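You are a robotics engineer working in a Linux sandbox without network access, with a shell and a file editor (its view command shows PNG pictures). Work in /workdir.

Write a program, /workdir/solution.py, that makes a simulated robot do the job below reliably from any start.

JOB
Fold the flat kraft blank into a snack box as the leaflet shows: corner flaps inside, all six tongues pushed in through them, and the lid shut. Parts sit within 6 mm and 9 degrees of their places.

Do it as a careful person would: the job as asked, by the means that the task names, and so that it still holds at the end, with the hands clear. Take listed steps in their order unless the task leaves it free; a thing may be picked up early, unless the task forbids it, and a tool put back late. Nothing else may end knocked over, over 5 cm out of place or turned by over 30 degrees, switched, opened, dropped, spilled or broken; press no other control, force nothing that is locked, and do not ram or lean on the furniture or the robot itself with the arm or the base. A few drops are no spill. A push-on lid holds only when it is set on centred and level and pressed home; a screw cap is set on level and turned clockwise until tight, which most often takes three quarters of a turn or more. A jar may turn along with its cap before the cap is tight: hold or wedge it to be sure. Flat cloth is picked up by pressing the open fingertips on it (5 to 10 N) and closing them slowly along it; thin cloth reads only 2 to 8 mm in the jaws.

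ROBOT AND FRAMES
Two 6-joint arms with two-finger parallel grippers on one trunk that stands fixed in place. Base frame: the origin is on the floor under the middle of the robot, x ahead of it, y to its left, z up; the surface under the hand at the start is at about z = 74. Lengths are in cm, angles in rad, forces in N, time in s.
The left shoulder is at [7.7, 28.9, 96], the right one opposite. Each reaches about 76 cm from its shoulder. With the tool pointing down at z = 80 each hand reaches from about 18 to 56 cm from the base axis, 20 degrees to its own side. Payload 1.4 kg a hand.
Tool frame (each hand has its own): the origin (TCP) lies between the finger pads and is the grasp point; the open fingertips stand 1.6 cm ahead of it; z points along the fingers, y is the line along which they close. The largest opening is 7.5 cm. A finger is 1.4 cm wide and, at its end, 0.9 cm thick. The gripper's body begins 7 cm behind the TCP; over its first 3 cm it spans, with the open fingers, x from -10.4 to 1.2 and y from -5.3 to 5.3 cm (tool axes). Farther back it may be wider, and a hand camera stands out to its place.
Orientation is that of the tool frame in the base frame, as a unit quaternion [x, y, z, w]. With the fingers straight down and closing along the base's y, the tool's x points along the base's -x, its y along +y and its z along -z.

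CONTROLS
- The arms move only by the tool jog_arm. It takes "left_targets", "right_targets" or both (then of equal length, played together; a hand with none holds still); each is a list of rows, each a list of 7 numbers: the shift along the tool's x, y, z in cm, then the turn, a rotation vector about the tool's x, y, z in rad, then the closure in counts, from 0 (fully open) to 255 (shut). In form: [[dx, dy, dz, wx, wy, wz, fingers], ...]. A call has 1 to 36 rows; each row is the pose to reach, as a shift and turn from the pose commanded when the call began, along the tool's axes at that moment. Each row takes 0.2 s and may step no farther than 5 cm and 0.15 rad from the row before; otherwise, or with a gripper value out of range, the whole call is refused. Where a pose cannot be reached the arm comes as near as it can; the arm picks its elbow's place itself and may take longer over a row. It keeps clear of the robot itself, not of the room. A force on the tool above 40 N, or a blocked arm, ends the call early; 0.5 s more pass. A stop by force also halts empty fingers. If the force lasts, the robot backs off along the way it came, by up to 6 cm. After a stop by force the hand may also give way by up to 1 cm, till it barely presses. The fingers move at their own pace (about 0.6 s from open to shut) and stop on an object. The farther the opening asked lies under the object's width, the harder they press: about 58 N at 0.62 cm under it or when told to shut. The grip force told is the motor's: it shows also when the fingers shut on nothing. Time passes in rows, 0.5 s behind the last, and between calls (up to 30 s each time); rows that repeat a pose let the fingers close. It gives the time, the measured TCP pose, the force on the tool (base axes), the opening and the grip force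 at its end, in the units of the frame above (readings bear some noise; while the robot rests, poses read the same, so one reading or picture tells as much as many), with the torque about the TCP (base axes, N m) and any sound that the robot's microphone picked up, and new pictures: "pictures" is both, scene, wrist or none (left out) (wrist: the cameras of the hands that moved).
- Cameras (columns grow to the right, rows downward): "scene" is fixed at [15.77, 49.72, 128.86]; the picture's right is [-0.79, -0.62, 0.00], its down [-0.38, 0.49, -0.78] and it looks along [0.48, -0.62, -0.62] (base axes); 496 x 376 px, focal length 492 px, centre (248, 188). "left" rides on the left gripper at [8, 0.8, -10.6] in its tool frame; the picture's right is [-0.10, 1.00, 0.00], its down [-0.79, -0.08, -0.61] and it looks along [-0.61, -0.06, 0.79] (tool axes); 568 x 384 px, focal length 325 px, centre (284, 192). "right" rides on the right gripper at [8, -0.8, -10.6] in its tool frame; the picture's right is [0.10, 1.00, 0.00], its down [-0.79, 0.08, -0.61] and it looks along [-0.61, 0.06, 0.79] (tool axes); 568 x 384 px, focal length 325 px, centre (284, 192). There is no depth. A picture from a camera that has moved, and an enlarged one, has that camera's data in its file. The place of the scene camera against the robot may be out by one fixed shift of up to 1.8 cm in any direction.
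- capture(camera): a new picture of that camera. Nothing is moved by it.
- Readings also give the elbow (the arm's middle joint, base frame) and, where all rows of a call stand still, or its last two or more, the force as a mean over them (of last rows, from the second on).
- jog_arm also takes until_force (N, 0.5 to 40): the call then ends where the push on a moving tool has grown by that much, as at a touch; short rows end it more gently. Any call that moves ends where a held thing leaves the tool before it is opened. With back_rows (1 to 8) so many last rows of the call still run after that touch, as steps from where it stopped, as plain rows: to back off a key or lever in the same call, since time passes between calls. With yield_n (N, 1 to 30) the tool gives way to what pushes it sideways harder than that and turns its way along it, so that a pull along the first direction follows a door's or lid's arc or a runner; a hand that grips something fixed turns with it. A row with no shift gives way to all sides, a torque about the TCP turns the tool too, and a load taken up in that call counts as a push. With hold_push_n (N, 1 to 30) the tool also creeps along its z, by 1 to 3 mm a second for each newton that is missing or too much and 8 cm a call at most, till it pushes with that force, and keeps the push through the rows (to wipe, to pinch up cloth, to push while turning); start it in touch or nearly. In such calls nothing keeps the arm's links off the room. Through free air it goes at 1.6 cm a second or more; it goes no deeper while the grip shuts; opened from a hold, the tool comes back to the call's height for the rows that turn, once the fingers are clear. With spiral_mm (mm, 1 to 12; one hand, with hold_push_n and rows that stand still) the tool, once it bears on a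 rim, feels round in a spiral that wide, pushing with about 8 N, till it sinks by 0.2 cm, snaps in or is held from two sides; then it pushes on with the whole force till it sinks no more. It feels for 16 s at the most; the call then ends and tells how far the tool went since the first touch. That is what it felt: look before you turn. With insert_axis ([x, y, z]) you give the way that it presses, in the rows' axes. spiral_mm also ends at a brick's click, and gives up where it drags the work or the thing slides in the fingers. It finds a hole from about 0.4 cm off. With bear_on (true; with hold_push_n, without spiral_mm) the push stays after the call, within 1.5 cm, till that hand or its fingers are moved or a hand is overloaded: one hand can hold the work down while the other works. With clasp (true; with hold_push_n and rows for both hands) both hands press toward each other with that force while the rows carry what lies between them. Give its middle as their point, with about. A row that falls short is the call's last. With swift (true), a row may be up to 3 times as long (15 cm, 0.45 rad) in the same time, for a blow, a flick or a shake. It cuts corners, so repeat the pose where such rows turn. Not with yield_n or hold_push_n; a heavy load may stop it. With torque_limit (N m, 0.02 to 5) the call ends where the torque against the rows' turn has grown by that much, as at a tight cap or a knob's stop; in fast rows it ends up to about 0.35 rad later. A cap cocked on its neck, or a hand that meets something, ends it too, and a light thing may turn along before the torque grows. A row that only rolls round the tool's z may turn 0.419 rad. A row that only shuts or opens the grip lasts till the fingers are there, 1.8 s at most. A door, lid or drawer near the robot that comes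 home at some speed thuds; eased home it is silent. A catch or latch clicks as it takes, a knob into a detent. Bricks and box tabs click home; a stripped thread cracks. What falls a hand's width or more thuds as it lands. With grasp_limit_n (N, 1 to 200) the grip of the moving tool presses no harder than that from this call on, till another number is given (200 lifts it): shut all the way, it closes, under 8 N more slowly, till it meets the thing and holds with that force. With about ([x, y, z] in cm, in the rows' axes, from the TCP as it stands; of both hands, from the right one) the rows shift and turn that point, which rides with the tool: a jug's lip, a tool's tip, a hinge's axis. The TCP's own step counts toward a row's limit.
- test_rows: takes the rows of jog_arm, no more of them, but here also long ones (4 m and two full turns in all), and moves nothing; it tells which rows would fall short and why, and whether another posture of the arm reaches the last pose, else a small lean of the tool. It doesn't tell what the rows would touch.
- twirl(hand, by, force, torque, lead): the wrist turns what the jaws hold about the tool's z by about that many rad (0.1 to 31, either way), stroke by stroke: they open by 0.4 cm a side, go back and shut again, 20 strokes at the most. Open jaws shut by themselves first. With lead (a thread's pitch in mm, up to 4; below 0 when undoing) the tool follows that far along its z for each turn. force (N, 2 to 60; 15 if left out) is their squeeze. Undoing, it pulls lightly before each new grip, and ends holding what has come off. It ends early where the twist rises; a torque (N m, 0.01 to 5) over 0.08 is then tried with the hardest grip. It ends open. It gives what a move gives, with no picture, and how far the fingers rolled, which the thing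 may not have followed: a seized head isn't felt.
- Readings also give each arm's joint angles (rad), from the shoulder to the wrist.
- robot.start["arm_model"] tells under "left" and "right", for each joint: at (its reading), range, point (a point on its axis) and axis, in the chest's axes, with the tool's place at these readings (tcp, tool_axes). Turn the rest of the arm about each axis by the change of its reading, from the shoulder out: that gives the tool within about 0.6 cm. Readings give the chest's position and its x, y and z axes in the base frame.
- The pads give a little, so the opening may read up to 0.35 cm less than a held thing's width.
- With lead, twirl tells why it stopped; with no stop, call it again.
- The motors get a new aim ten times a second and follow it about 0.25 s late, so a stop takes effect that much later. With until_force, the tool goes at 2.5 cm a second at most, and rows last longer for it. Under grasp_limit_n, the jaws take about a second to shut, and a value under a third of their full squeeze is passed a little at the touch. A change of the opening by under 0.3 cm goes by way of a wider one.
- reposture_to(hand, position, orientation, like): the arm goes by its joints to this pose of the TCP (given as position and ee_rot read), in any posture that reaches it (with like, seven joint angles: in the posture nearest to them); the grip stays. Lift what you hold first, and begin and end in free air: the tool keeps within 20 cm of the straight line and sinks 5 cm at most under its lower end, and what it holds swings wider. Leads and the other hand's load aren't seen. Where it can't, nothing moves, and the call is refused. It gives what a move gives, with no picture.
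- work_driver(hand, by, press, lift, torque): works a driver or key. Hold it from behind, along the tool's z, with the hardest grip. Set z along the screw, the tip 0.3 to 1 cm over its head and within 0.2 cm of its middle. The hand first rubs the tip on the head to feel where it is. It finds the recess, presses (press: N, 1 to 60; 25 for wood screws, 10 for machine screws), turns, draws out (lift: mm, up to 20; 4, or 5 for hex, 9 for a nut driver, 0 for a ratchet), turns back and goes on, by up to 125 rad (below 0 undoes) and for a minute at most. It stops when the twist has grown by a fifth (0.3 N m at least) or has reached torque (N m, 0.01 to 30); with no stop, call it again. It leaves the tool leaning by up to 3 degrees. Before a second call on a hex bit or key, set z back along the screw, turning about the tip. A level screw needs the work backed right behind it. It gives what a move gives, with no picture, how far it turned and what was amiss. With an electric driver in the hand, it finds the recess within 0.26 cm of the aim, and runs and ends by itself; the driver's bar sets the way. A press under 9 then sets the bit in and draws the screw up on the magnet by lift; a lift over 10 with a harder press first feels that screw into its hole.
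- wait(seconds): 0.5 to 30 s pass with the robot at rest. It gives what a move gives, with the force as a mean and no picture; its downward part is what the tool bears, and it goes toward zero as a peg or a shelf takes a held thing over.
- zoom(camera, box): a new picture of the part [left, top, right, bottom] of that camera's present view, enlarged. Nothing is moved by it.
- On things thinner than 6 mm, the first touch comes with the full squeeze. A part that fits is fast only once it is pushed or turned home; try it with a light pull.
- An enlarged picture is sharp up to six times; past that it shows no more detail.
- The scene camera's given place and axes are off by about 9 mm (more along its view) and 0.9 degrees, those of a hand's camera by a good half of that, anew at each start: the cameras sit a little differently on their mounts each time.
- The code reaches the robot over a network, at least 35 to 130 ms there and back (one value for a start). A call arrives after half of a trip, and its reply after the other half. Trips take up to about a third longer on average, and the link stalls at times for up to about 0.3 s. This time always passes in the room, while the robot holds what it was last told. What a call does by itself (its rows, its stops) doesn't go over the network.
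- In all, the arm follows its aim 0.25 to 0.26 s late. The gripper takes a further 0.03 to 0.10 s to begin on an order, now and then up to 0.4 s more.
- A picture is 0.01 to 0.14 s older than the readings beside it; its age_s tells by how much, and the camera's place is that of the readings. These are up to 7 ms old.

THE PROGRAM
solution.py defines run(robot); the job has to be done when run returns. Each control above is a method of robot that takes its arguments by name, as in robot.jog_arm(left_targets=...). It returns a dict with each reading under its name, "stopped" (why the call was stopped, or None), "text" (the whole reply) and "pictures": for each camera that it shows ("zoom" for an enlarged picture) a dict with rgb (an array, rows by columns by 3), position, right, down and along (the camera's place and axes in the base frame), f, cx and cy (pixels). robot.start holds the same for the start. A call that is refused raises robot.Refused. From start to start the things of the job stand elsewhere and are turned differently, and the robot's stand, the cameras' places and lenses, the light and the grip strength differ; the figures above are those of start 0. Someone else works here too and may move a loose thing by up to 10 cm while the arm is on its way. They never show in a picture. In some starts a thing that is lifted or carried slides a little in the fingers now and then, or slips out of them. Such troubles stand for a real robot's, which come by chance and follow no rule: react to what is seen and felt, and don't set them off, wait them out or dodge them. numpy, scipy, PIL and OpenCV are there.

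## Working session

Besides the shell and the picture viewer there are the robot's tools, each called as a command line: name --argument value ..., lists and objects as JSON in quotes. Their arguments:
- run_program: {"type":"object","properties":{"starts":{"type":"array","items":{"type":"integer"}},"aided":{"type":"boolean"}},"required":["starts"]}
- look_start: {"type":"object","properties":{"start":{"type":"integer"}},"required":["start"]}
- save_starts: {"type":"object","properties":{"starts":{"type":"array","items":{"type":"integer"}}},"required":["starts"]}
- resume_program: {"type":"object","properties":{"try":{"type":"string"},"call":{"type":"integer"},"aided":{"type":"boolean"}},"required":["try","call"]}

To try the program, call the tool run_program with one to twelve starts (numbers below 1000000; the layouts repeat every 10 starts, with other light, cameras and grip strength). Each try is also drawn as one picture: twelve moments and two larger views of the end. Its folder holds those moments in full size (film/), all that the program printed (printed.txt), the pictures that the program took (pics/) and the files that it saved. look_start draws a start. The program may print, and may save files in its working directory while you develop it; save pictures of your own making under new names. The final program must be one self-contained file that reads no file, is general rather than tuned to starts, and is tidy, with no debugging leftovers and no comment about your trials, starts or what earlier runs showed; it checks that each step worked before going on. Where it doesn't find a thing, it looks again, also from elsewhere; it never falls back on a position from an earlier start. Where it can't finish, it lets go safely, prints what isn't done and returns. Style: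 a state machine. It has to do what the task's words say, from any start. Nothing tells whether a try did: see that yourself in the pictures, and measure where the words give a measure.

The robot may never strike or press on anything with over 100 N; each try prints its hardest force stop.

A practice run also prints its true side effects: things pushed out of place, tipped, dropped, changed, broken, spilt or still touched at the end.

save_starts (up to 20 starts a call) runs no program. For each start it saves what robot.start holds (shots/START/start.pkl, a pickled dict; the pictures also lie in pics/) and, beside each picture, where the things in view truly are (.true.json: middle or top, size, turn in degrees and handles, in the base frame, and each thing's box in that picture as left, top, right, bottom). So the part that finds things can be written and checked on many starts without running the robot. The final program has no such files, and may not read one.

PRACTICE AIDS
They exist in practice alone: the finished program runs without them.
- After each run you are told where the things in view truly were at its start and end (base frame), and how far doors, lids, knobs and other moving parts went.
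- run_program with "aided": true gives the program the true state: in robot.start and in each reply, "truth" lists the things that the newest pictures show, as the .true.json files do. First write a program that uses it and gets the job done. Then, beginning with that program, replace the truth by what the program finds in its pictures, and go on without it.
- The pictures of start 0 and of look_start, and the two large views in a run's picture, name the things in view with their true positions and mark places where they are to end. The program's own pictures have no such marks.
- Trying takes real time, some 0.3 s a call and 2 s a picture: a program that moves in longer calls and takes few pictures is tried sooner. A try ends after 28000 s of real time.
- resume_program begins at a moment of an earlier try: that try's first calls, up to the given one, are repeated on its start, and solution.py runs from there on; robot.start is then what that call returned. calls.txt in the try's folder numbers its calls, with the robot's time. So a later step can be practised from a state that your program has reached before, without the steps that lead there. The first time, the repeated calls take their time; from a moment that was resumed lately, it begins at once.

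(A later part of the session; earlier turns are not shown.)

```bash
cd /workdir; cat src/g_plan.py; cat src/devhook.py dev/xp.py dev/devkit.py dev/dry.py dev/pr.sh
```

```text
from f_calib import *  # DEV

# ---------------------------------------------------------------- keeping clear

TIP_HALF, TIP_THICK, TIP_LENGTH = 0.7, 0.9, 1.3
# The steps of a finger behind its tip: least x, most x, thickness, and from where to where along z.
FINGER_STEPS = ((-3.3, 0.7, 1.05, -3.0, -TIP_LENGTH), (-4.8, 0.7, 1.7, -4.7, -3.0),
                (-7.8, 0.8, 2.4, -6.4, -4.7), (-10.4, 1.0, 2.8, -8.1, -6.4))
# The body, the motor, the camera's bar and the camera: least x, most x, half width, and from where to where along z.
BODY_BLOCKS = ((-10.4, 1.2, 5.3, -11.6, -8.1), (-7.5, -1.3, 3.1, -18.0, -11.6),
               (-1.3, 7.0, 1.5, -14.5, -11.5), (6.2, 10.8, 2.9, -15.8, -11.4))
GRID_LOW, GRID_STEP, GRID_SIZE = vec(-15, 0, -22), 0.2, (150, 55, 130)
ARM_RADII = vec(3.4, 4, 4, 4.6, 4.3, 4.3, 4.3, 5.5, 4.5, 4.5, 4.5)
BENCH = vec(14.2, 90.5)  # The front and the top of what the arms stand on.


def wanted_room(z):
    """The clearance that a part of the hand should have, by its place along the fingers."""
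    return 0.3 + 0.09 * np.abs(z)


class HandShape:
    """The hand at one opening, but for its fingertips: a table of distances, and points on its surface."""

    known = {}

    @classmethod
    def of(cls, gap):
        gap = round(2 * gap) / 2
        if gap not in cls.known:
            cls.known[gap] = cls(gap)
        return cls.known[gap]

    def __init__(self, gap):
        boxes = [((x0, gap / 2, z0), (x1, gap / 2 + t, z1)) for x0, x1, t, z0, z1 in FINGER_STEPS]
        boxes += [((x0, -half, z0), (x1, half, z1)) for x0, x1, half, z0, z1 in BODY_BLOCKS]
        axes = np.ix_(*(GRID_LOW[k] + GRID_STEP * (np.arange(GRID_SIZE[k], dtype="f4") + 0.5) for k in range(3)))
        distance, skin, corners = np.inf, [], []
        for low, high in boxes:
            x, y, z = (np.maximum(low[k] - axes[k], axes[k] - high[k]) for k in range(3))
            outside = np.sqrt(np.maximum(x, 0) ** 2 + np.maximum(y, 0) ** 2 + np.maximum(z, 0) ** 2)
            distance = np.minimum(distance, outside + np.minimum(np.maximum(np.maximum(x, y), z), 0))
            grid = np.stack(np.meshgrid(*(np.linspace(a, b, int((b - a) / 1.6) + 2) for a, b in zip(low, high))), -1)
            ends = ((grid == low) | (grid == high)).sum(-1)
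            skin.append(grid[ends > 0])
            corners.append(grid[ends == 3])
        self.lack = (wanted_room(axes[2]) - distance).astype("f4").ravel()
        skin.append([(0, gap / 2 + 0.3, 0)])
        self.skin, self.corners = (np.unique(np.vstack([np.vstack(v), np.vstack(v) * (1, -1, 1)]), axis=0)
                                   for v in (skin, corners))

    def shortfall(self, p, R, points):
        """For each hand pose, by how much the nearest of the points is too near."""
        local = (points[None] - p[:, None]).astype("f4") @ R.astype("f4")
        local[..., 1] = np.abs(local[..., 1])
        cells = np.clip((local - GRID_LOW.astype("f4")) / GRID_STEP, 0, np.array(GRID_SIZE, "f4") - 1).astype("i4")
        return self.lack[(cells[..., 0] * GRID_SIZE[1] + cells[..., 1]) * GRID_SIZE[2] + cells[..., 2]].max(1, initial=-9)


def arm_spheres(model, q, p, R):
    """The middles of spheres that cover the arm from its wrist to its shoulder."""
    angles = q - JOINT_SQUARE
    swing, pitches = -model.side * angles[:, :1], np.cumsum(angles[:, 1:4], 1).T[..., None]
    out = np.cos(swing) * X + np.sin(swing) * Y
    ahead, up = np.cos(pitches) * out - np.sin(pitches) * Z, np.sin(pitches) * out + np.cos(pitches) * Z
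    wrist, shoulder = p + R @ WRIST_IN_HAND, vec(6, 30 * model.side, 96) + 2 * out
    return np.stack([wrist, wrist + 8 * ahead[2] - 0.5 * up[2], wrist + 5 * ahead[2] + 4 * up[2]]
                    + [wrist + WRIST_DROP * up[2] - 6 * k * ahead[1] for k in range(4)]
                    + [shoulder + UPPER_ARM * k / 4 * up[0] for k in (4, 3, 2, 1)], 1)


def spread_card():
    """Points over all panels, each with the distance from the fingertips within which it counts."""
    rows = []
    for name in PANELS:
        x0, x1, y0, y1 = PARTS[name][3]
        nx, ny = 4 * int((x1 - x0) / 1.4 + 1), 4 * int((y1 - y0) / 1.4 + 1)
        for i in range(nx + 1):
            for j in range(ny + 1):
                level = (i % 2 + j % 2 == 0) + (i % 4 + j % 4 == 0) + (i in (0, nx) or j in (0, ny))
                rows.append((NAMES.index(name), x0 + (x1 - x0) * i / nx, y0 + (y1 - y0) * j / ny, 0,
                             (4.5, 9, 99, 99)[level]))
    rows = np.array(rows)
    return rows[:, 0].astype(int), rows[:, 1:4], rows[:, 4]


SKIN_PART, SKIN_POINT, SKIN_RANGE = spread_card()


def card_skin(card, near, without=()):
    R = np.array([card.frames[name].R for name in NAMES])[SKIN_PART]
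    points = np.einsum("nij,nj->ni", R, SKIN_POINT) + np.array([card.frames[name].p for name in NAMES])[SKIN_PART]
    wanted = ~np.isin(SKIN_PART, [NAMES.index(name) for name in without])
    return points[wanted & (np.linalg.norm(points - near, axis=1) < SKIN_RANGE)]


class Room:
    """What one hand has to keep clear of, besides the card: the table, standing things and the other arm."""

    def __init__(self, hand, things, other=None, places=()):
        """The other arm is taken to be at all of its places, each given by joint angles and opening."""
        self.model, self.things, self.spheres = hand.model, things, np.full((len(ARM_RADII), 3), 999.0)
        for q, gap in places:
            pose = other.model.true_pose(q)
            self.things = np.vstack([self.things, pose @ HandShape.of(gap).skin])
            self.spheres = np.vstack([self.spheres, arm_spheres(other.model, q[None], pose.p[None], pose.R[None])[0]])

    def joints(self, p, R):
        back = self.model.foot().inv()
        return self.model.inverse(back @ p, back.R @ R) - self.model.cal[ZEROS]

    def shortfall(self, q, p, R, gap, points):
        """For each pose, by how much the hand or arm comes too near to anything, in cm."""
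        shape, middle = HandShape.of(gap), p.mean(0)
        points = np.vstack([points, self.things])
        points = points[np.linalg.norm(points - middle, axis=1) < 32 + np.ptp(p, axis=0).max()]
        heights = p[:, 2:] + R[:, 2] @ shape.corners.T - TABLE
        arm = arm_spheres(self.model, q, p, R)
        body = np.concatenate([arm, (p[:, None] + (R @ [(-4.4, -7.5, -1.5, 8.5), (0,) * 4,
                                                        (-14, -9, -9, -13.5)]).transpose(0, 2, 1))], 1)
        radii = np.r_[ARM_RADII, 3.5, 5.5, 5.5, 3]
        between = np.linalg.norm(body[:, :, None] - self.spheres, axis=3) - radii[:, None]
        between -= np.resize(ARM_RADII, len(self.spheres))
        near = np.linalg.norm(arm[:, :5, None] - points[::5], axis=3).min(2, initial=99) - ARM_RADII[:5]
        bench = np.linalg.norm(np.maximum(body[..., ::2] - BENCH, 0), axis=2) - radii - 3 * (np.arange(len(radii)) == 0)
        return np.max([shape.shortfall(p, R, points), (wanted_room(shape.corners[:, 2]) - heights).max(1),
                       3 * (2 - bench.min(1)), 10 * (-1.2 - q[:, 3]),
                       1.2 - between.min((1, 2)), 1.2 - near.min(1), (2 + TABLE + ARM_RADII - arm[..., 2]).max(1)], 0)


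class Touch:
    """A station of a stroke: the card as it then is, and where the hand is to be.

    The hand's point `lead` lies at the point. With a normal, the fingertips stand on the plane through the point.
    `finger` picks one finger of an open hand. The tool's axes are those of the stroke, turned by `ride`.
    The parts in `without` are meant to be touched."""

    def __init__(self, card, point, normal=None, gap=SHUT, finger=0, lead=(0, 0, 0), ride=np.eye(3), without=()):
        self.card, self.point, self.normal, self.ride = card, point, normal, ride
        self.gap, self.finger, self.without = gap, finger, without
        self.lead = vec(*lead) + finger * (gap + TIP_THICK) / 2 * Y

    def place(self, axes):
        R = self.ride @ axes
        p = self.point - R @ self.lead
        if self.normal is not None:
            half = vec(TIP_HALF, TIP_THICK / 2 if self.finger else TIP_THICK + self.gap / 2, 0)
            p = p + (np.abs(self.normal @ R) @ half)[..., None] * self.normal
        return p, R

    def pose(self, axes=np.eye(3)):
        return Pose(*self.place(axes))


def stroke_cost(room, touches, R=np.eye(3)[None], liking=lambda R: 0):
    """The cost of a stroke with each of the tool axes R, and its worst shortfall of clearance."""
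    cost, worst = np.zeros(len(R)) + liking(R), np.full(len(R), -np.inf)
    places = [touch.place(R) for touch in touches]
    joints = [room.joints(*place) for place in places]
    spare = np.min([np.minimum(q - JOINT_LOW, JOINT_HIGH - q).min(1) for q in joints], 0)
    stretch = np.min([q[:, 2] for q in joints], 0)
    cost += np.where(spare > 0.07, 3 * np.maximum(0.25 - spare, 0) + np.maximum(0.7 - stretch, 0), np.inf)
    for k in np.argsort([min(k % 3, 1) for k in range(len(touches))], kind="stable"):
        live = np.flatnonzero(cost + 3 * np.maximum(worst, 0) < np.min(cost) + 8)
        worst[np.setdiff1d(np.arange(len(R)), live)] = np.inf
        if len(live):
            touch = touches[k]
            lack = room.shortfall(joints[k][live], places[k][0][live], places[k][1][live], touch.gap,
                                  card_skin(touch.card, places[k][0][live].mean(0), touch.without))
            worst[live] = np.maximum(worst[live], lack)
    return cost + 3 * np.maximum(worst, 0) + 0.3 * np.maximum(worst, -1), worst


def find_way(room, start, end, gap, card):
    """Joint angles from which to which the arm swings to get from start to end without touching anything."""
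    model, random = room.model, np.random.default_rng(0)

    def lack(joints):
        poses = [model.true_pose(q) for q in joints]
        p, R = np.array([pose.p for pose in poses]), np.array([pose.R for pose in poses])
        points = card_skin(card, p[p[:, 2].argmin()])
        tips = p[:, None] + R[:, None, :, 1] * vec(-0.5, 0.5)[:, None] * gap
        near = np.linalg.norm(tips[:, :, None] - points, axis=3).min((1, 2))
        return np.max([room.shortfall(np.array(joints), p, R, gap, points), 1.8 - near, TABLE + 1.5 - p[:, 2]], 0)

    def free(a, b):
        count = int(np.abs(nodes[a] - nodes[b]) @ LEVERS / 1.5) + 2
        joints = nodes[a] + np.linspace(0, 1, count)[:, None] * (nodes[b] - nodes[a])
        allowed = np.max([ends[k] - np.abs(joints - nodes[k]) @ LEVERS / 12 for k in (0, 1)], 0)
        return np.all(lack(joints) < np.maximum(allowed, 0) + 0.15)

    def offer(q):
        if q is not None and lack([q])[0] < np.maximum(ends - np.abs(q - nodes[:2]) @ LEVERS / 12, 0).max():
            nodes.append(q)

    nodes, ends = [start, end], lack([start, end]) + 0.2
    for attempt in range(7):
        for _ in range(30):
            share = random.choice([0, 1, random.uniform()], p=(0.35, 0.35, 0.3))
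            near = model.true_pose(start + share * (end - start))
            reach = random.uniform(2, 9 + 4 * attempt)
            pose = near.backed(reach * random.uniform()).shifted(reach * (random.uniform() * Z + random.normal(0, 0.2, 3)))
            q = model.joints_for(Pose(pose.p, rot(random.normal(0, 0.02 * reach, 3)) @ pose.R), 0.08)
            offer(q)
            if q is not None and attempt > 1:
                offer(q - np.eye(6)[0] * random.uniform(0.1, 0.6))
        lengths = np.abs(np.array(nodes)[:, None] - nodes) @ LEVERS + 3
        if attempt == 0:
            verdicts = {}
        for pair, verdict in verdicts.items():
            lengths[pair] *= verdict
        for _ in range(150):
            before = dijkstra(lengths, indices=0, return_predecessors=True)[1]
            if before[1] < 0:
                break
            way = [1]
            while way[0]:
                way.insert(0, before[way[0]])
            for a, b in zip(way, way[1:]):
                if (a, b) not in verdicts:
                    verdicts[a, b] = verdicts[b, a] = free(a, b)
                if not verdicts[a, b]:
                    lengths[a, b] = lengths[b, a] = 0
                    break
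            else:
                return [nodes[k] for k in way[1:]]
    return None


LEVERS = vec(40, 35, 30, 22, 18, 9)  # About how far the hand moves with each joint, in cm a rad.
"""Development-only printing and checking against the truth."""
import numpy as np, time, pickle
class D:
    fake=False; rig=None; shots=[]; verbose=True; looks=True; off=None; t0=time.time()
    def say(s,tag,hand,R,cost,worst):
        if s.verbose or worst>0.3:
            import xp; print(f'   {tag} {hand.name[0].upper()} {xp.aer(hand.model.side,R)} {cost:.1f}/{worst:.1f}')
    def note(s,tag,*v): print('  ',tag,*[np.round(x,2) if not isinstance(x,str) else x for x in v])
    def true(s,n=None):
        r=s.rig.robot; t=r.fresh(r.n if n is None else n)
        if 'back' in t: t['floor']=t.pop('back')
        return t
    def truth(s,tag,*names,hand=None):
        if not s.looks or s.fake or s.rig.robot.box is None: return
        r=s.rig.robot; n=r.n+1; s.rig.picture(hand.name if hand else 'scene'); t=s.true(n); b=r.box
        print('  ',tag,*[f'{k}={t.get(k,"?")}' for k in names],f"box={b[0]['centre']} {b[0]['yaw']} t{b[0]['tilt']}" if b[1]>=n else '',f'gap={hand.opening}' if hand else '')
    def shot(s,w,eye=(-45,-10,30)):
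        if s.fake:
            import viz; s.shots.append(viz.render(w.card,[(h.pose,h.gap) for h in w.rig.hands],eye,at=w.card.corners('back').mean(0)+[3,0,5]))
    def fitted(s,w,fit):
        import devkit; from a_geom import rotvec
        r=w.rig.robot; t=s.true(r.n-4); c=fit.card; F=c.frames['floor']
        show=[f"{n}={a:.0f}"+(f"({t[n]:.0f})" if n in t and abs(t[n]-a)>1.5 else '' if n in t else '?') for n,a in c.angles.items() if abs(a-w.card.angles[n])>2 or abs(t.get(n,a)-a)>2.5]
        print(f'  SEEN {r.n} t={time.time()-s.t0:.0f}',fit.support(),np.round(c.pose.p[:2],1),'%.1f'%np.degrees(np.arctan2(F.R[1,0],F.R[0,0])),*show)
        devkit.save(f'seen_{r.n}.png',np.hstack([devkit.draw(v,c,1.2) for v in fit.views]))
        for v in fit.views: v.fields={}
        pickle.dump((w.card,[(v.rgb,v.f,v.centre,v.prior) for v in fit.views],t),open(f'seen_{r.n}.pkl','wb'))
    def sighted(s,w,hand,fit,error,free):
        import devkit
        print('   sight',fit.support(),np.round(error@hand.pose.p-hand.pose.p,2),*[round(fit.card.angles[n],1) for n in free])
        devkit.save(f'sight_{w.rig.robot.n}.png',devkit.draw(fit.views[0],fit.card,1.5))
DEV=D()
"""Experiment helpers."""
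from viz import *
from h_work import *
from devhook import DEV
def collar(x,y):
    a=np.linspace(0,6.28,60); return np.array([(x+7.7*np.cos(t),y+7.7*np.sin(t),z) for t in a for z in (75.5,77.4)])
class FakeRobot:
    """Follows commands exactly; for dry runs."""
    Refused=RuntimeError
    def __init__(s): s.start={}; s.hands=None; s.fake=True
    def bind(s,rig):
        s.rig=rig; s.P={h.name:h.sent for h in rig.hands}; s.g={h.name:h.gap for h in rig.hands}; s.frames=[]; s.rows=0
    def reply(s):
        r=dict(stopped=None,text='',pictures={})
        for h in s.rig.hands:
            n=h.name; q=h.goal; P=h.model.forward(q)[0].backed(TIP)
            r.update({n+'_position':P.p,n+'_ee_rot':Rotation.from_matrix(P.R).as_quat(),n+'_joint angles':np.insert(q,2,0),n+'_opening':h.gap,n+'_force':np.zeros(3)})
        return r
    def jog_arm(s,**k):
        s.rows+=len(k.get('left_targets') or k.get('right_targets')); return s.reply()
    def wait(s,**k): return s.reply()
    def capture(s,camera,**k):
        p=dict(rgb=np.zeros((4,4,3),'u1'),f=300,cx=2,cy=2)
        return dict(stopped=None,text='',pictures={camera:p,'zoom':p})
    zoom=capture
def start(run,n,robot):
    o=load(run,n,robot); DEV.rig=o['rig']
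    if isinstance(robot,FakeRobot): robot.bind(o['rig']); DEV.fake=True
    return o
def aer(s,R):
    h=type('H',(),dict(model=type('M',(),dict(side=1))))
    R=R if s>0 else MIRROR@R@MIRROR; z=R[:,2]; az=np.degrees(np.arctan2(z[1],z[0])); el=np.degrees(np.arcsin(-z[2])); r=held(h,az,el,0).T@R
    return tuple(int(round(v)) for v in (az,el,np.degrees(np.arctan2(r[1,0],r[0,0]))))
def suf(h): return 'R' if h.model.side>0 else 'L'
def keep(w): snap(dict(rig=w.rig,card=(w.card.pose,w.card.angles),things=w.things),w.rig)
def resume(run,n,robot,cls=Work):
    o=start(run,n,robot); return cls(o['rig'],Card(*o['card']),o['things'])
"""Development helpers: logging proxy, snapshots for resume_program, overlays."""
import sys,os,pickle,glob,time
sys.path.insert(0,'/workdir/src')
import numpy as np, cv2
np.set_printoptions(precision=2,suppress=True,linewidth=220)
TN={'kraft snack box front wall':'front','kraft snack box back wall':'back','kraft snack box lid':'lid','kraft snack box lid lip':'lip'}
for s,n in (('left','L'),('right','R')):
    for a,b in (('wall','wall'),('front corner flap','frontflap'),('back corner flap','backflap'),('lid skirt','skirt'),('lid corner flap','lidflap'),('front tongue','fronttongue'),('back tongue','backtongue'),('lid tongue','lidtongue')):
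        TN[f'kraft snack box {s} {a}']=b+n
class Proxy:
    def __init__(s,robot,n=0):
        s.r=robot; s.start=robot.start; s.Refused=robot.Refused; s.n=n; s.truth={}; s.box=None; s.note(robot.start)
    def note(s,r):
        for t in r.get('truth',[]) or []:
            if t['name'] in TN: s.truth[TN[t['name']]]=(t['now'],s.n)
            elif t['name']=='kraft snack box': s.box=(t,s.n)
    def __getattr__(s,k):
        def f(**kw):
            r=getattr(s.r,k)(**kw); s.n+=1; s.note(r)
            if k not in('capture','zoom','test_rows'):
                ex=[l for l in r['text'].split('\n') if l and not l.startswith(('left_','right_','time_s','chest','left joints','right joints'))]
                if r['stopped'] or ex: print('  NOTE',s.n,r['stopped'],ex)
            return r
        return f
    def __getstate__(s): return {'n':s.n}
    def __setstate__(s,d): s.__dict__.update(d)
    def fresh(s,since):
        return {k:v for k,(v,n) in s.truth.items() if n>=since}
def snap(obj,rig,name=''):
    pickle.dump(obj,open(f'snap_{rig.robot.n}.pkl','wb')); print(f'SNAP {os.path.basename(os.getcwd())} call {rig.robot.n} {name}')
def load(run,n,robot):
    obj=pickle.load(open(f'/workdir/runs/{run}/snap_{n}.pkl','rb'))
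    rig=obj['rig'] if isinstance(obj,dict) else obj.rig
    for h in rig.hands:
        if not hasattr(h,'push'): h.push=h.pushing=np.zeros(3)
    rig.robot=Proxy(robot,n); return obj
def draw(view,card,scale=1.0):
    from c_card import EDGE_KIND
    im=cv2.resize(view.rgb,None,fx=scale,fy=scale,interpolation=cv2.INTER_CUBIC)
    idx,_,px,_,seen=view.lines(card)
    for i,u,ok in zip(idx,px,view.inside(px,seen,0)):
        u=(u+.5)*scale-.5
        if ok: cv2.circle(im,(int(u[0]*16),int(u[1]*16)),12,[(255,0,0),(0,0,255),(0,160,0)][EDGE_KIND[i]],-1,cv2.LINE_AA,4)
    return im
def save(name,im): cv2.imwrite(name,im[...,::-1])
def tr(rig,*names,cams=('scene',)):
    n=rig.robot.n+1
    for c in cams: rig.picture(c)
    t=rig.robot.fresh(n)
    b=rig.robot.box
    return ' '.join(f'{k}={t.get(k,"?")}' for k in names)+(f" box={b[0]['centre']} {b[0]['yaw']} t{b[0]['tilt']}" if b and b[1]>=n else '')
import sys,os,runpy,traceback
sys.path.insert(0,'/workdir/dev'); os.makedirs('/tmp/dry',exist_ok=True); os.chdir('/tmp/dry')
import xp
try: runpy.run_path('/workdir/solution.py')['run'](xp.FakeRobot())
except Exception: traceback.print_exc(limit=-3)
if xp.DEV.shots: xp.sheet(xp.DEV.shots,3)
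#!/bin/bash
# print the newest (or given) run's output, compactly
d=${1:-$(ls -d /workdir/runs/* | tail -1)}; [ -d "$d" ] || d=$(ls -d /workdir/runs/$1* | head -1)
sed 's/np.float64//g; s/, 74.[01]\]/]/; s/ t0//' $d/printed.txt | grep -v -E '^(left|right)_(ee_rot|moment|gripper|elbow|opening|force)|^chest|joints allow|^\s+[~^]+$|frozen runpy|robot_link|runpy.run_path' | cut -c1-${W:-170}
```

```bash
cd /workdir; cat src/h_work.py; cat solution.py
```

```text
from g_plan import *  # DEV

# ---------------------------------------------------------------- strokes

MIRROR = np.diag([1.0, -1, 1])
ONE_FINGER = 2.5  # The opening at which one finger works alone.


def held(hand, heading, dip, roll):
    """Tool axes from the left hand's heading, dip and roll in degrees; the right hand's are their mirror image."""
    R = turn(Z, heading) @ turn(Y, dip - 90) @ DOWN @ turn(Z, roll)
    return R if hand.model.side > 0 else MIRROR @ R @ MIRROR


def grid(hand, headings, dips, rolls):
    return np.array([held(hand, heading, dip, roll) for heading in headings for dip in dips for roll in rolls])


def lower_finger(R):
    return -np.sign(R[2, 1])


def on_panel(name, along, inset):
    """A point of a panel: so far along its crease from the middle, and so far in from its outer edge."""
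    _, point, way, (x0, x1, y0, y1) = PARTS[name]
    length = (x1 - x0) * abs(way[0]) + (y1 - y0) * abs(way[1])
    return vec(*point) + (length - inset) * vec(*way) + along * np.abs(way[::-1])


def bearing(card, name, point, **options):
    """The station at which the fingertips bear on the outside of a panel."""
    return Touch(card, card.at(name, point, -0.05), -card.frames[name].R[:, 2], without=(name,), **options)


def carry(card, name, point, **options):
    """The station at which the jaws lie on both sides of a panel. The stroke's axes are then the panel's own."""
    return Touch(card, card.at(name, point), ride=card.frames[name].R, without=(name,), **options)


def glide(start, goal, count, lead=1.8):
    """Poses of the card from start to goal, with the shift ahead of the turn."""
    return [Pose(start.toward(goal, min(1, lead * t)).p, start.toward(goal, t).R) for t in np.linspace(0, 1, count)]


def pinch_axes(name, slants):
    """Axes, in a panel's frame, of jaws that take its outer edge, at these slants in degrees."""
    way = vec(*PARTS[name][2], 0)
    return np.array([turn(Z, slant) @ aim(-way, y=side * Z) for slant in slants for side in (1, -1)])


def slip_under(card, name, along, finger, depth=0.6):
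    """Stations at which one finger comes down beside a panel's outer edge and slides under it."""
    def station(inset, height, **options):
        x, y, _ = card.at(name, on_panel(name, along, inset))
        return Touch(card, vec(x, y, TABLE + height), Z, ONE_FINGER, finger, **options)
    edge = card.at(name, on_panel(name, along, 0))[2] - TABLE
    low = max(0.08, edge - 1.3)
    return [station(-1.3, edge + 1.5), station(-1.3, low), station(depth, low, without=(name,))]


class Lift:
    """A stroke in which the side of the shut fingers bears on a panel's edge, lifts it and lays the panel over.

    The cards are the states that it goes through. The hand dips along the crease and leans outward, in degrees."""

    def __init__(self, hand, cards, name, along, dip, lean):
        first, side, edge = cards[0], hand.model.side, on_panel(name, along, 0)
        self.out = first.pose.R @ (*PARTS[name][2], 0)
        heading = turn(Z, np.degrees(np.arctan2(-self.out[0] * side, self.out[1] * side)))

        def slope(card):
            way = card.frames[name].R @ (*PARTS[name][2], 0)
            return np.degrees(np.arctan2(way[2], way @ self.out)) if way[2] > -0.1 or way @ self.out > 0 else 180

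        def axes(card):
            leaning = np.interp(slope(card), (30, 90, 150, 180), (-2, lean, lean, 0))
            return heading @ turn(X, -side * leaning) @ held(hand, 0, dip, 0)

        def on_edge(card, away=0.0, up=0.0):
            point = card.at(name, edge) + (TIP_THICK + away) * self.out + (up - below) * Z
            return Touch(card, point, Z, ride=axes(card), without=(name,))

        below = np.clip(first.at(name, edge)[2] - TABLE - 0.03, 0, 0.8)
        self.on_table = below < 0.8
        self.above, self.beside = on_edge(first, 0.9, 2.5), on_edge(first, 0.9)
        self.rise = [on_edge(card) for card in cards if slope(card) <= 45] or [on_edge(first)]
        self.over = [bearing(card, name, on_panel(name, along, 0.8), ride=axes(card))
                     for card in cards if slope(card) > 55]
        self.stations = [self.beside, on_edge(first, -1.5), self.rise[-1]] + self.over[::-3]


def tongue_clamp(hand, card, tongue, bend, slant, depth, gap=None, back=0.0):
    """The station at which the jaws hold the strip between a tongue's root and the panel's edge.

    One finger lies on the tongue, at `bend` degrees to the panel, its corner so deep past the root."""
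    panel, root, way, _ = PARTS[tongue]
    frame, way = card.folded(**{tongue: bend}).frames[tongue], vec(*way, 0)
    strip = np.abs(on_panel(panel, 0, 0)[0] - root[0])
    width = 0.08 + strip * np.sin(np.radians(bend)) + 0.08 * np.cos(np.radians(bend))
    axes = aim(way, y=-hand.model.side * Z) @ turn(Y, -slant)
    across = np.cross(axes[:, 1], way)
    short, long = depth * np.tan(np.radians(slant)), depth / np.tan(np.radians(slant))
    corner = vec(*root, 0) + depth * way + across * (min(long, 2 * TIP_HALF / np.cos(np.radians(slant)) - short) - short) / 2
    return Touch(card, frame @ (corner + (width / 2 - 0.08) * Z), gap=width if gap is None else gap,
                 lead=(TIP_HALF, 0, back), ride=frame.R @ axes, without=(panel,))


# ---------------------------------------------------------------- the hands at the card

class Work:
    """What the hands do at the card. With the lid toward the robot, the left hand has the card's right side."""

    def __init__(self, rig, card, things):
        self.rig, self.card, self.things = rig, card, things

    def hand_at(self, name):
        return self.rig.left if name[-1] == "R" else self.rig.right

    def room(self, hand, beside=None):
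        """What the hand has to keep clear of, with the other hand where it is, or at some stations."""
        other = self.rig.other(hand)
        places = [(other.goal, other.gap)] if beside is None else [(other.joints_for(p), gap) for p, gap in beside]
        return Room(hand, self.things, other, places)

    def alone(self, hand):
        return [(self.parked(self.rig.other(hand)), SHUT)]

    def choose(self, hand, touches, choices, liking=lambda R: 0, beside=None):
        """The best of some tool axes for a stroke."""
        cost, worst = stroke_cost(self.room(hand, beside), touches, choices, liking)
        best = np.argmin(cost)
        DEV.say("choose", hand, touches[0].ride @ choices[best], cost[best], worst[best])  # DEV
        if not np.isfinite(cost[best]):
            raise Trouble(f"the {hand.name} hand has no way to reach the card")
        return choices[best]

    def pick(self, hand, strokes, beside=None):
        """The best of some strokes, each given with its stations and a cost of its own."""
        room = self.room(hand, beside)
        costs = [stroke_cost(room, stations)[0][0] + cost for _, stations, cost in strokes]
        if not np.isfinite(min(costs)):
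            raise Trouble(f"the {hand.name} hand has no way to reach the card")
        DEV.say("pick", hand, strokes[np.argmin(costs)][1][0].ride, min(costs), stroke_cost(room, strokes[np.argmin(costs)][1])[1][0])  # DEV
        return strokes[np.argmin(costs)][0]

    def go(self, hand, pose, gap=SHUT):
        end = hand.joints_for(pose)
        if np.abs(end - hand.goal).max() > 1e-3 or gap != hand.gap:
            way = find_way(self.room(hand), hand.goal, end, max(gap, hand.gap), self.card)
            if way is None:
                raise Trouble(f"the {hand.name} hand finds no free way")
            self.rig.play({hand: hand.swing(way, gap)})

    def follow(self, hand, touches, axes=np.eye(3), step=1.0, rest=0):
        """Run through the stations, and take the card to be as at the last."""
        self.rig.move(hand, *[touch.pose(axes) for touch in touches], step=step, rest=rest)
        self.card = touches[-1].card

    def parked(self, hand):
        return Pose((33, 24 * hand.model.side, 90), held(hand, -20, 75, 0))

    def park(self, hand):
        self.go(hand, self.parked(hand))

    def withdraw(self, hand, distance=3.0):
        hand.push = np.zeros(3)
        self.rig.move(hand, hand.target.backed(distance), step=0.7)

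    def pin(self, hand, cards, name, point, beside, force=12):
        """Press on a panel that lies on the table, so that it stays there while the other hand works beside."""
        touches = [Touch(card, card.at(name, point, 0.03), Z) for card in cards]
        axes = self.choose(hand, touches, grid(hand, range(-90, 1, 15), (35, 45, 55, 65, 75), range(-120, 121, 30)),
                           beside=beside)
        self.park(self.rig.other(hand))
        self.go(hand, touches[0].pose(axes).shifted(3 * Z))
        self.follow(hand, touches[:1], axes, step=0.7)
        self.rig.press(hand, -force * Z)

    def unpin(self, hand):
        self.rig.press(hand, 0 * Z)
        self.rig.move(hand, hand.target.backed(1.5).shifted(2 * Z))

    def survey(self, focus, doubtful=()):
        """Look at the card with both hands, about a panel's middle, and fit its state."""
        views = []
        for hand in self.rig.hands:
            self.park(hand)
        for hand in self.rig.hands:
            eye, nominal = hand.model.camera_in_hand(), held(hand, -65, 78, 0)
            touch = Touch(self.card, self.card.corners(focus).mean(0) + 2 * hand.model.side * Y, lead=eye @ (0, -6, 28))
            axes = self.choose(hand, [touch], grid(hand, range(-95, -15, 15), (62, 70, 78, 86), (-15, 0, 15)),
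                               lambda R: 2 * (3 - (R * nominal).sum((1, 2))))
            self.go(hand, touch.pose(axes))
            views.append(self.rig.view(hand))
        if DEV.fake: return  # DEV
        fit = recognise(self.card, views, doubtful)
        DEV.fitted(self, fit)  # DEV
        if fit.share() < 0.75:
            raise Trouble("the card is not to be seen")
        self.card = fit.card

    def sight(self, hand, free=()):
        """The card as this hand sees it from where it is, which takes out what its arm's model misses there."""
        view = self.rig.view(hand)
        if DEV.fake: return self.card  # DEV
        believed = view.pose
        view.align(self.card, 40)
        view.prior = view.pose
        fit = Fit(self.card, [view], STILL, dict.fromkeys(free, 4), (0.5, 0.5, 0.5, 2, 2, 2))
        error = view.pose @ believed.inv()
        DEV.sighted(self, hand, fit, error, free)  # DEV
        if fit.share() < 0.75 or np.linalg.norm(error @ hand.pose.p - hand.pose.p) > 1.2:
            raise Trouble("the card is not where it was")
        return fit.card.moved(error.inv() @ fit.card.pose)

    def plan_lift(self, hand, cards, name, alongs=(0,), leans=(30, 45)):
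        lifts = [(Lift(hand, cards, name, along, dip, lean), -0.01 * lean - 0.005 * dip)
                 for along in alongs for dip in (50, 60, 70, 80) for lean in leans]
        return self.pick(hand, [(lift, lift.stations, cost) for lift, cost in lifts], self.alone(hand))

    def lift(self, hand, lift, force=3.0):
        """Make a lifting stroke, up to its last station."""
        rig, offset = self.rig, np.zeros(3)
        self.go(hand, lift.above.pose())
        if lift.on_table:
            rig.move(hand, lift.beside.pose().shifted(-0.5 * Z), step=0.6, rest=1)
            offset = np.clip(hand.pose.p[2] - lift.beside.pose().p[2], -0.5, 0.5) * Z
            hand.push = -0.8 * Z
        rig.move(hand, *[touch.pose().shifted(offset) for touch in (lift.beside, lift.rise[0])], step=0.5)
        rig.press(hand, hand.push / 2 - force * lift.out)
        DEV.note("edge", offset[2], (hand.pose.p - hand.target.p) @ lift.out, (hand.pose.p - hand.target.p)[2])  # DEV
        hand.push = 0.8 * Z - force * lift.out
        rig.move(hand, *[touch.pose().shifted(offset) for touch in lift.rise], step=0.4)
        DEV.note("risen", (hand.pose.p - hand.target.p) @ lift.out, (hand.pose.p - hand.target.p)[2])  # DEV
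        hand.push = 0 * Z
        self.follow(hand, lift.over, step=0.8, rest=1)

    def fold(self, name, last, pin_at, flatten=None, beside=()):
        """Lay a side panel or a flap over to the last angle, so that it springs back to stand about upright."""
        hand = self.hand_at(name)
        other, before = self.rig.other(hand), self.card
        flat = before.folded(**{flatten: 0}) if flatten else before
        cards = [flat.folded(**{name: angle}) for angle in np.linspace(flat.angles[name], last, 17)]
        lift = self.plan_lift(hand, cards, name)
        self.pin(other, [flat, cards[-1]], PARTS[name][0], pin_at,
                 [(touch.pose(), touch.gap) for touch in lift.stations + list(beside)])
        self.lift(hand, lift)
        self.rig.settle(hand)
        DEV.truth("over", name); DEV.shot(self)  # DEV
        self.rig.call("wait", seconds=4)
        rest = 0.83 * last - 38
        self.follow(hand, [touch for touch in lift.over[::-1] if touch.card.angles[name] > rest - 15])
        self.card = before.folded(**{name: rest})
        self.withdraw(hand)

    def wall_clamp(self, card, tongue, angle, dip, **options):
        """The clamping station on a side wall that stands at an angle, with the fingers at a dip."""
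        wall, flap = PARTS[tongue][0], "frontflap" + tongue[-1]
        card = card.folded(**{wall: angle, flap: max(angle, card.angles[flap])})
        return tongue_clamp(self.hand_at(tongue), card, tongue, angle - dip, 25, 0.7, **options)

    def crease(self, tongue, bend, leave_at=52, dip=40):
        """Bend a side wall's tongue in by swinging the wall in the jaws, and leave the wall leaning out."""
        rig, hand, wall, before = self.rig, self.hand_at(tongue), PARTS[tongue][0], self.card
        first = min(dip, before.angles[wall] - 25)
        self.go(hand, self.wall_clamp(before, tongue, before.angles[wall], first, gap=ONE_FINGER, back=2.5).pose(), ONE_FINGER)
        rig.settle(hand)
        seen = self.sight(hand, [wall])
        start, end, back = (seen.angles[wall], first), (bend + dip, dip), (leave_at, leave_at - 20)

        def stations(a, b):
            return [self.wall_clamp(seen, tongue, *both) for both in np.linspace(a, b, 7)]

        self.follow(hand, stations(start, end)[:1], step=0.4, rest=1)
        rig.settle(hand)
        rig.grip(hand, SHUT, grasp_limit_n=8)
        DEV.truth("clamped", wall, tongue, hand=hand)  # DEV
        self.follow(hand, stations(start, end)[1:], step=0.5, rest=1)
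        rig.settle(hand)
        DEV.truth("swept", wall, tongue, hand=hand); DEV.shot(self)  # DEV
        rig.call("wait", seconds=3)
        self.follow(hand, stations(end, back)[1:], step=0.6, rest=1)
        DEV.truth("back", wall, tongue, hand=hand)  # DEV
        rig.grip(hand, 1.6)
        self.withdraw(hand, 2.5)
        self.card = before.folded(**{wall: leave_at + 6, tongue: 65})
        DEV.truth("out", wall, tongue, hand=hand)  # DEV

    def drag(self, goal):
        """Take the flat blank by a raised panel and slide it toward a pose, as far as one grip goes."""
        rig, card, plans = self.rig, self.card, []
        path = glide(card.pose, goal, 19)
        for hand, name, along in ((rig.right, "wallL", 0), (rig.left, "wallR", 0), (rig.right, "front", -4),
                                  (rig.right, "front", 0), (rig.right, "front", 4)):
            room, point, raised = self.room(hand, self.alone(hand)), on_panel(name, along, 1.0), card.folded(**{name: 50})
            stations = [carry(raised.moved(pose), name, point, gap=ONE_FINGER) for pose in path]
            choices = pinch_axes(name, (-30, -15, 0, 15, 30))
            costs = np.maximum.accumulate([stroke_cost(room, [touch], choices)[0] for touch in stations[::2]])
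            for k, axes in enumerate(choices):
                count, lying = np.sum(costs[:, k] < 1), stations[0].ride @ axes
                if count > 1:
                    under = slip_under(card, name, along, lower_finger(lying))
                    cost = stroke_cost(room, under, lying[None])[0][0] + costs[count - 1, k] - count + 0.3 * abs(k // 2 - 2)
                    plans.append((cost, hand, name, point, axes, lying, under, stations[:2 * count - 1]))
        if not plans:
            raise Trouble("no hand can take hold of the blank")
        _, hand, name, point, axes, lying, under, stations = min(plans, key=lambda plan: plan[0])
        DEV.say("drag %s %d" % (name, len(stations)), hand, lying, 0, 0)  # DEV
        other = rig.other(hand)
        self.pin(other, [card], "floor", (-0.2 * point[0], 3),
                 [(under[1].pose(lying), ONE_FINGER), (stations[0].pose(axes), ONE_FINGER)], 8)
        self.go(hand, under[0].pose(lying), ONE_FINGER)
        self.follow(hand, under[1:2], lying, rest=1)
        rig.settle(hand)
        self.follow(hand, under[2:] + [bearing(card.folded(**{name: angle}), name, point, gap=ONE_FINGER,
                                               finger=lower_finger(lying)) for angle in (22, 30, 38)], lying, 0.6)
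        self.follow(hand, stations[:1], axes, 0.6, 1)
        rig.grip(hand, SHUT, grasp_limit_n=25)
        self.unpin(other)
        self.park(other)
        self.follow(hand, stations[1:], axes, 1.5, 1)
        DEV.shot(self)  # DEV
        rig.grip(hand, ONE_FINGER)
        self.withdraw(hand)
        self.card = card.moved(self.card.pose)
import sys
sys.path.insert(0,'/workdir/dev')
from xp import *
def run(robot):
    o=start('008_start7',70,robot); rig=o['rig']; L,R=rig.hands; DEV.verbose=DEV.fake
    w=Work(rig,Card(o['cal'].card.pose,AS_CUT),collar(43.5,-30)); goal=Pose((46,0,74.03),turn(Z,90))
    for _ in range(3):
        if w.card.pose.gap(goal)[1]<.12: break
        w.drag(goal); w.survey('floor')
    keep(w)
    for name,parent,y in (('frontflap','front',-8.9),('backflap','back',8.9)):
        for n,s in SIDES.items():
            for _ in range(3):
                if w.card.angles[name+n]>80: break
                w.fold(name+n,152,(-2*s,y),parent); w.unpin(rig.other(w.hand_at(n))); w.survey('floor',[name+n])
    keep(w)
    for n,bends in (('R',(58,64)),('L',(70,64))):
        T=('fronttongue'+n,'backtongue'+n)
        w.fold('wall'+n,138,(-2.5*SIDES[n],0),beside=[w.wall_clamp(w.card,t,104,40) for t in T])
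        for t,b in zip(T,bends): w.crease(t,b)
        w.unpin(rig.other(w.hand_at(n))); w.survey('floor',T+('wall'+n,)); keep(w)
```

```bash
cd /workdir; ls runs/046_start7 | head -50; ls runs/046_start7/film; W=200 dev/pr.sh 046 | head -90; cat dev/viz.py
```

```text
calls.txt
film
film.png
pics
printed.txt
seen_116.pkl
seen_116.png
seen_140.pkl
seen_140.png
seen_164.pkl
seen_164.png
seen_189.pkl
seen_189.png
seen_212.pkl
seen_212.png
seen_235.pkl
seen_235.png
seen_259.pkl
seen_259.png
seen_282.pkl
seen_282.png
seen_307.pkl
seen_307.png
seen_331.pkl
seen_331.png
seen_355.pkl
seen_355.png
seen_419.pkl
seen_419.png
seen_483.pkl
seen_483.png
seen_93.pkl
seen_93.png
sight_376.png
sight_397.png
sight_439.png
sight_459.png
snap_116.pkl
snap_355.pkl
snap_419.pkl
snap_483.pkl
solution.py
00_0s.png
01_43s.png
02_90s.png
03_132s.png
04_215s.png
05_277s.png
06_412s.png
07_525s.png
08_634s.png
09_705s.png
10_847s.png
11_950s.png
  SEEN 93 t=72 (1379, 1398) [45.1  0.1] 47.9 front=25 skirtL=10(12)
  SEEN 116 t=108 (1208, 1267) [46.   0.5] 91.0 lid=-2 wallL=14(25) skirtL=12 backtongueL=28(-0)
SNAP 046_start7 call 116 
   edge -0.08 -1.8 0.12
   risen -2.33 0.5
   over frontflapL=0.1 box=[46.5, -0.1, 74.2] 91.0 t2 
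  SEEN 140 t=148 (1154, 1254) [45.8  0.5] 91.2 front=8 wallL=17(25) frontflapL=49(0) fronttongueL=36(-0) backtongueL=27(-0)
   edge 0.0 -1.8 0.21
   risen -1.76 0.41
   over frontflapL=0.1 box=[46.5, -0.1] 91.0 t1 
  SEEN 164 t=187 (1207, 1232) [45.7  0.5] 91.4 wallL=24 frontflapL=0 fronttongueL=2(-0) backtongueL=26(-0)
   edge -0.09 -1.45 0.13
   risen -2.23 0.55
   over frontflapL=0.1 box=[46.3, -0.1, 74.2] 91.0 t1 
  SEEN 189 t=229 (1189, 1206) [45.6  0.5] 91.5 frontflapL=0 backtongueL=0
   edge -0.09 -0.48 0.1
   risen -1.19 0.86
   over frontflapR=150.8 box=[46.4, -0.1, 74.2] 91.0 t1 
  SEEN 212 t=270 (1163, 1176) [45.6  0.5] 91.3
   edge -0.1 -1.71 0.44
   risen -2.18 0.98
   over backflapL=0.4 box=[46.3, -0.1] 91.0 
  SEEN 235 t=306 (1251, 1270) [45.5  0.5] 91.3 lid=-1 backflapL=0
   edge -0.1 -1.71 0.38
   risen -2.16 0.98
   over backflapL=0.1 box=[46.3, -0.1] 91.0 
  SEEN 259 t=346 (1244, 1261) [45.5  0.4] 91.3 backflapL=0
   edge -0.12 -1.39 0.42
   risen -2.08 1.0
   over backflapL=0.2 box=[46.3, -0.1] 91.0 
  SEEN 282 t=386 (1198, 1221) [45.5  0.5] 91.3 backflapL=0
   edge -0.16 -1.79 0.33
   risen -2.04 0.73
   over backflapR=0.6 box=[46.2, -0.1] 91.0 
  SEEN 307 t=430 (1191, 1206) [45.5  0.5] 91.4 backflapR=1
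   edge -0.16 -0.41 0.08
   risen -0.84 0.49
   over backflapR=18.8 box=[46.2, -0.1] 91.0 
  SEEN 331 t=470 (1209, 1217) [45.4  0.5] 91.3 backflapR=19
   edge 0.0 -0.46 0.03
   risen -1.84 0.72
   over backflapR=143.4 box=[46.2, -0.1] 91.0 
  SEEN 355 t=513 (1148, 1165) [45.4  0.5] 91.3 backflapR=85
SNAP 046_start7 call 355 
   edge 0.0 -0.47 -0.01
   risen -1.62 0.54
   over wallR=136.8 box=[46.2, -0.1] 91.0 
   sight (137, 150) [ 0.25 -0.08 -0.23] 78.3
   clamped wallR=81.1 fronttongueR=58.9 box=[46.2, -0.1] 90.0 gap=0.54
   swept wallR=97.5 fronttongueR=111.8 box=[46.2, -0.1] 90.0 gap=0.64
   back wallR=38.2 fronttongueR=8.4 box=[46.3, -0.2] 89.0 gap=0.01
   out wallR=60.1 fronttongueR=29.7 box=[46.3, -0.2] 89.0 gap=1.6
   sight (143, 164) [-0.11  0.18  0.23] 59.0
   clamped wallR=50.5 backtongueR=27.4 box=[46.3, -0.2] 89.0 gap=0.22
   swept wallR=100.3 backtongueR=88.5 box=[46.3, -0.2] 89.0 gap=0.63
   back wallR=49.2 backtongueR=27.6 box=[46.3, -0.2] 89.0 gap=0.24
   out wallR=60.1 backtongueR=44.9 box=[46.3, -0.2] 89.0 gap=1.56
  SEEN 419 t=612 (1138, 1180) [45.5  0.4] 90.1 front=10 wallR=55(60) fronttongueR=65(30) backtongueR=65(45)
SNAP 046_start7 call 419 
   edge 0.0 -0.41 0.23
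   risen -1.04 0.62
   over wallL=137.9 box=[46.2, -0.1] 90.0 
   sight (111, 115) [0.05 0.09 0.01] 81.5
   clamped wallL=82.6 fronttongueL=? box=[46.2, -0.1] 90.0 gap=0.56
   swept wallL=107.7 fronttongueL=113.4 box=[46.3, -0.1] 90.0 gap=0.62
   back wallL=50.3 fronttongueL=42.8 box=[46.3, -0.1] 90.0 gap=0.26
   out wallL=62.7 fronttongueL=? box=[46.3, -0.1] 90.0 gap=1.55
   sight (98, 111) [-0.    0.02 -0.06] 57.8
   clamped wallL=57.8 backtongueL=41.7 box=[46.3, -0.1] 90.0 gap=0.3
   swept wallL=99.4 backtongueL=86.9 box=[46.3, -0.1] 90.0 gap=0.63
   back wallL=49.0 backtongueL=26.8 box=[46.3, -0.1] 90.0 gap=0.23
   out wallL=62.7 backtongueL=43.8 box=[46.3, -0.1] 90.0 gap=1.56
  SEEN 483 t=715 (1019, 1082) [45.5  0.5] 90.7 wallL=51(63) fronttongueL=-2(65) backtongueL=35(44) wallR=55(60) fronttongueR=65(30) backtongueR=65(45)
SNAP 046_start7 call 483 
"""Tiny painter's-algorithm renderer of the planned scene."""
from devkit import *
from g_plan import *
def boxfaces(low,high,P):
    c=np.array([[(low,high)[i][0],(low,high)[j][1],(low,high)[k][2]] for i in (0,1) for j in (0,1) for k in (0,1)],float); c=P@c
    return [c[list(f)] for f in ((0,1,3,2),(4,5,7,6),(0,1,5,4),(2,3,7,6),(0,2,6,4),(1,3,7,5))]
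def handfaces(P,gap):
    out=[]
    for s in (-1,1):
        for x0,x1,t,z0,z1 in FINGER_STEPS+((-.7,.7,.9,-1.3,0),): out+=boxfaces((x0,s*gap/2,z0),(x1,s*(gap/2+t),z1),P)
    for x0,x1,h,z0,z1 in BODY_BLOCKS: out+=boxfaces((x0,-h,z0),(x1,h,z1),P)
    return out
def render(card,hands,eye,at=None,size=(420,340),f=620,extra=()):
    at=card.pose.p+[0,0,5] if at is None else at; eye=at+np.array(eye,float)
    R=aim(at-eye,y=-Z+1e-3*X); W,H=size
    im=np.full((H,W,3),255,np.uint8); zb=np.full((H,W),1e9); ids=np.zeros((H,W),int)
    faces=[(card.corners(n),(225,200,160)) for n in PANELS]+[(card.frames[n]@np.c_[o,np.full(len(o),s)],(250,120,60)) for n,o in TONGUES.items() for s in (-.03,.03)]+[(card.frames[n]@np.c_[o,np.full(len(o),s)],(90,60,30)) for n,o in HOLES.items() for s in (-.03,.03)]
    for k,(P,g) in enumerate(hands): faces+=[(fc,[(110,140,230),(120,200,120),(200,120,200)][k%3]) for fc in handfaces(P,g)]
    faces+=list(extra)
    v,u=np.mgrid[:H,:W]; rays=np.stack([(u-W/2)/f,(v-H/2)/f,np.ones((H,W))],-1)
    for i,(c,col) in enumerate(faces):
        c=(c-eye)@R
        if c[:,2].min()<1: continue
        n=np.cross(c[1]-c[0],c[2]-c[1]); 
        if np.linalg.norm(n)<1e-9: continue
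        n=unit(n); m=np.zeros((H,W),np.uint8); cv2.fillPoly(m,[np.round((c[:,:2]/c[:,2:]*f+[W/2,H/2])*16).astype(np.int32)],1,shift=4); m=m>0
        d=(c[0]@n)/(rays[m]@n+1e-12); ok=(d<zb[m])&(d>0); idx=tuple(a[ok] for a in np.nonzero(m))
        zb[idx]=d[ok]; ids[idx]=i+1; im[idx]=np.array(col)*(.55+.45*abs(n@unit([.3,-.5,.8])))
    e=(ids!=np.roll(ids,1,0))|(ids!=np.roll(ids,1,1)); im[e]=im[e]//2
    return im
def sheet(ims,cols,name='/tmp/v.png'):
    ims=list(ims)+[np.full_like(ims[0],255)]*(-len(ims)%cols)
    save(name,np.vstack([np.hstack(ims[i:i+cols]) for i in range(0,len(ims),cols)]))
def descr(R,C=None):
    R=R if C is None else C.R.T@R
    z=R[:,2]; return 'az%.0f el%.0f x%s'%(np.degrees(np.arctan2(z[1],z[0])),np.degrees(np.arcsin(-z[2])),R[:,0].round(1))
class FakeHand:
    def __init__(s,name): s.name=name; s.model=ArmModel(1 if name=='left' else -1)
```

View /workdir/runs/046_start7/seen_419.png

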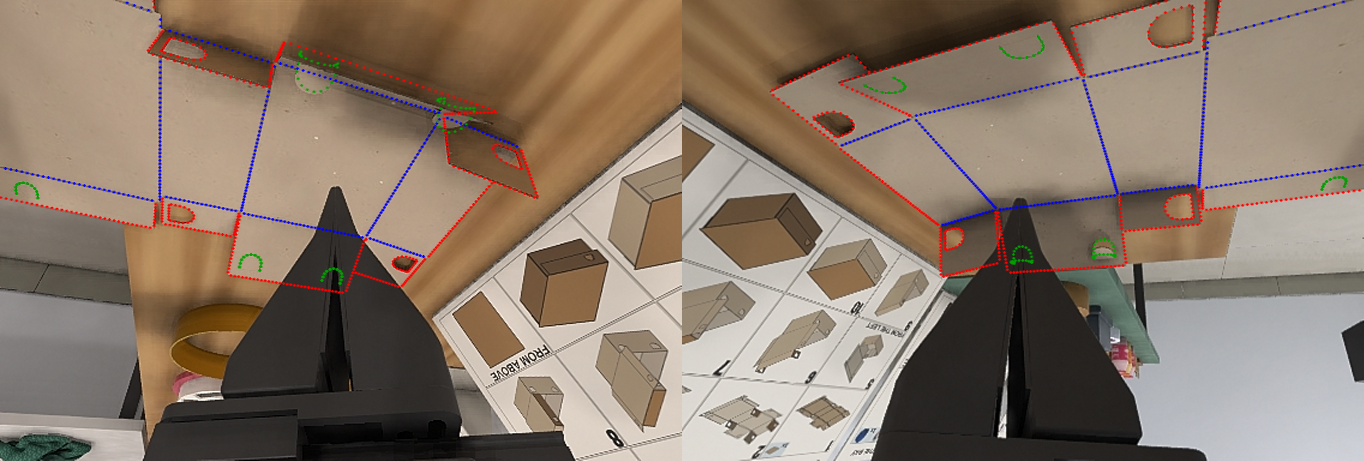

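```bash
cd /workdir; ls runs/046_start7/pics | grep png | tail -32 | tr '\n' ' '; sed -n '376,420p' runs/046_start7/calls.txt | cut -c1-90 | head -30
```

```text
365_scene.png 374_left.png 376_right.png 390_scene.png 399_left.png 401_right.png 415_scene.png 423_left.png 429_left.png 433_left.png 436_left.png 439_left.png 445_left.png 448_left.png 453_left.png 456_left.png 459_left.png 465_left.png 467_right.png 481_scene.png 488_right.png 492_right.png 497_right.png 500_right.png 503_right.png 508_right.png 514_right.png 519_right.png 522_right.png 525_right.png 531_left.png 533_right.png 376 774.2 s capture
377 777.4 s jog_arm
378 778.2 s jog_arm
379 779.1 s jog_arm
380 779.9 s jog_arm
381 782.1 s jog_arm
382 782.3 s capture
383 784.3 s jog_arm
384 785.2 s jog_arm
385 786.0 s jog_arm
386 786.1 s capture
387 789.7 s wait
388 793.0 s jog_arm
389 793.2 s capture
390 794.4 s jog_arm
391 795.8 s jog_arm
392 796.0 s capture
393 798.2 s jog_arm
394 799.0 s jog_arm
395 799.9 s jog_arm
396 800.7 s jog_arm
397 800.8 s capture
398 804.2 s jog_arm
399 807.1 s jog_arm
400 807.2 s capture
401 810.5 s jog_arm
402 811.3 s jog_arm
403 812.1 s jog_arm
404 813.0 s jog_arm
405 813.1 s capture
```

```bash
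cd /workdir; P=runs/046_start7/pics; python3 - <<'E'
import cv2,numpy as np
P='/workdir/runs/046_start7/pics/'
ims=[cv2.resize(cv2.imread(P+n+'.png')[60:260,170:420],None,fx=1.4,fy=1.4,interpolation=cv2.INTER_CUBIC) for n in ('423_left','429_left','433_left','436_left','445_left','448_left','453_left','456_left','488_right','492_right','497_right','500_right')]
cv2.imwrite('/tmp/m.png',np.vstack([np.hstack(ims[i:i+4]) for i in (0,4,8)]))
E
```

```text
(no output)
```

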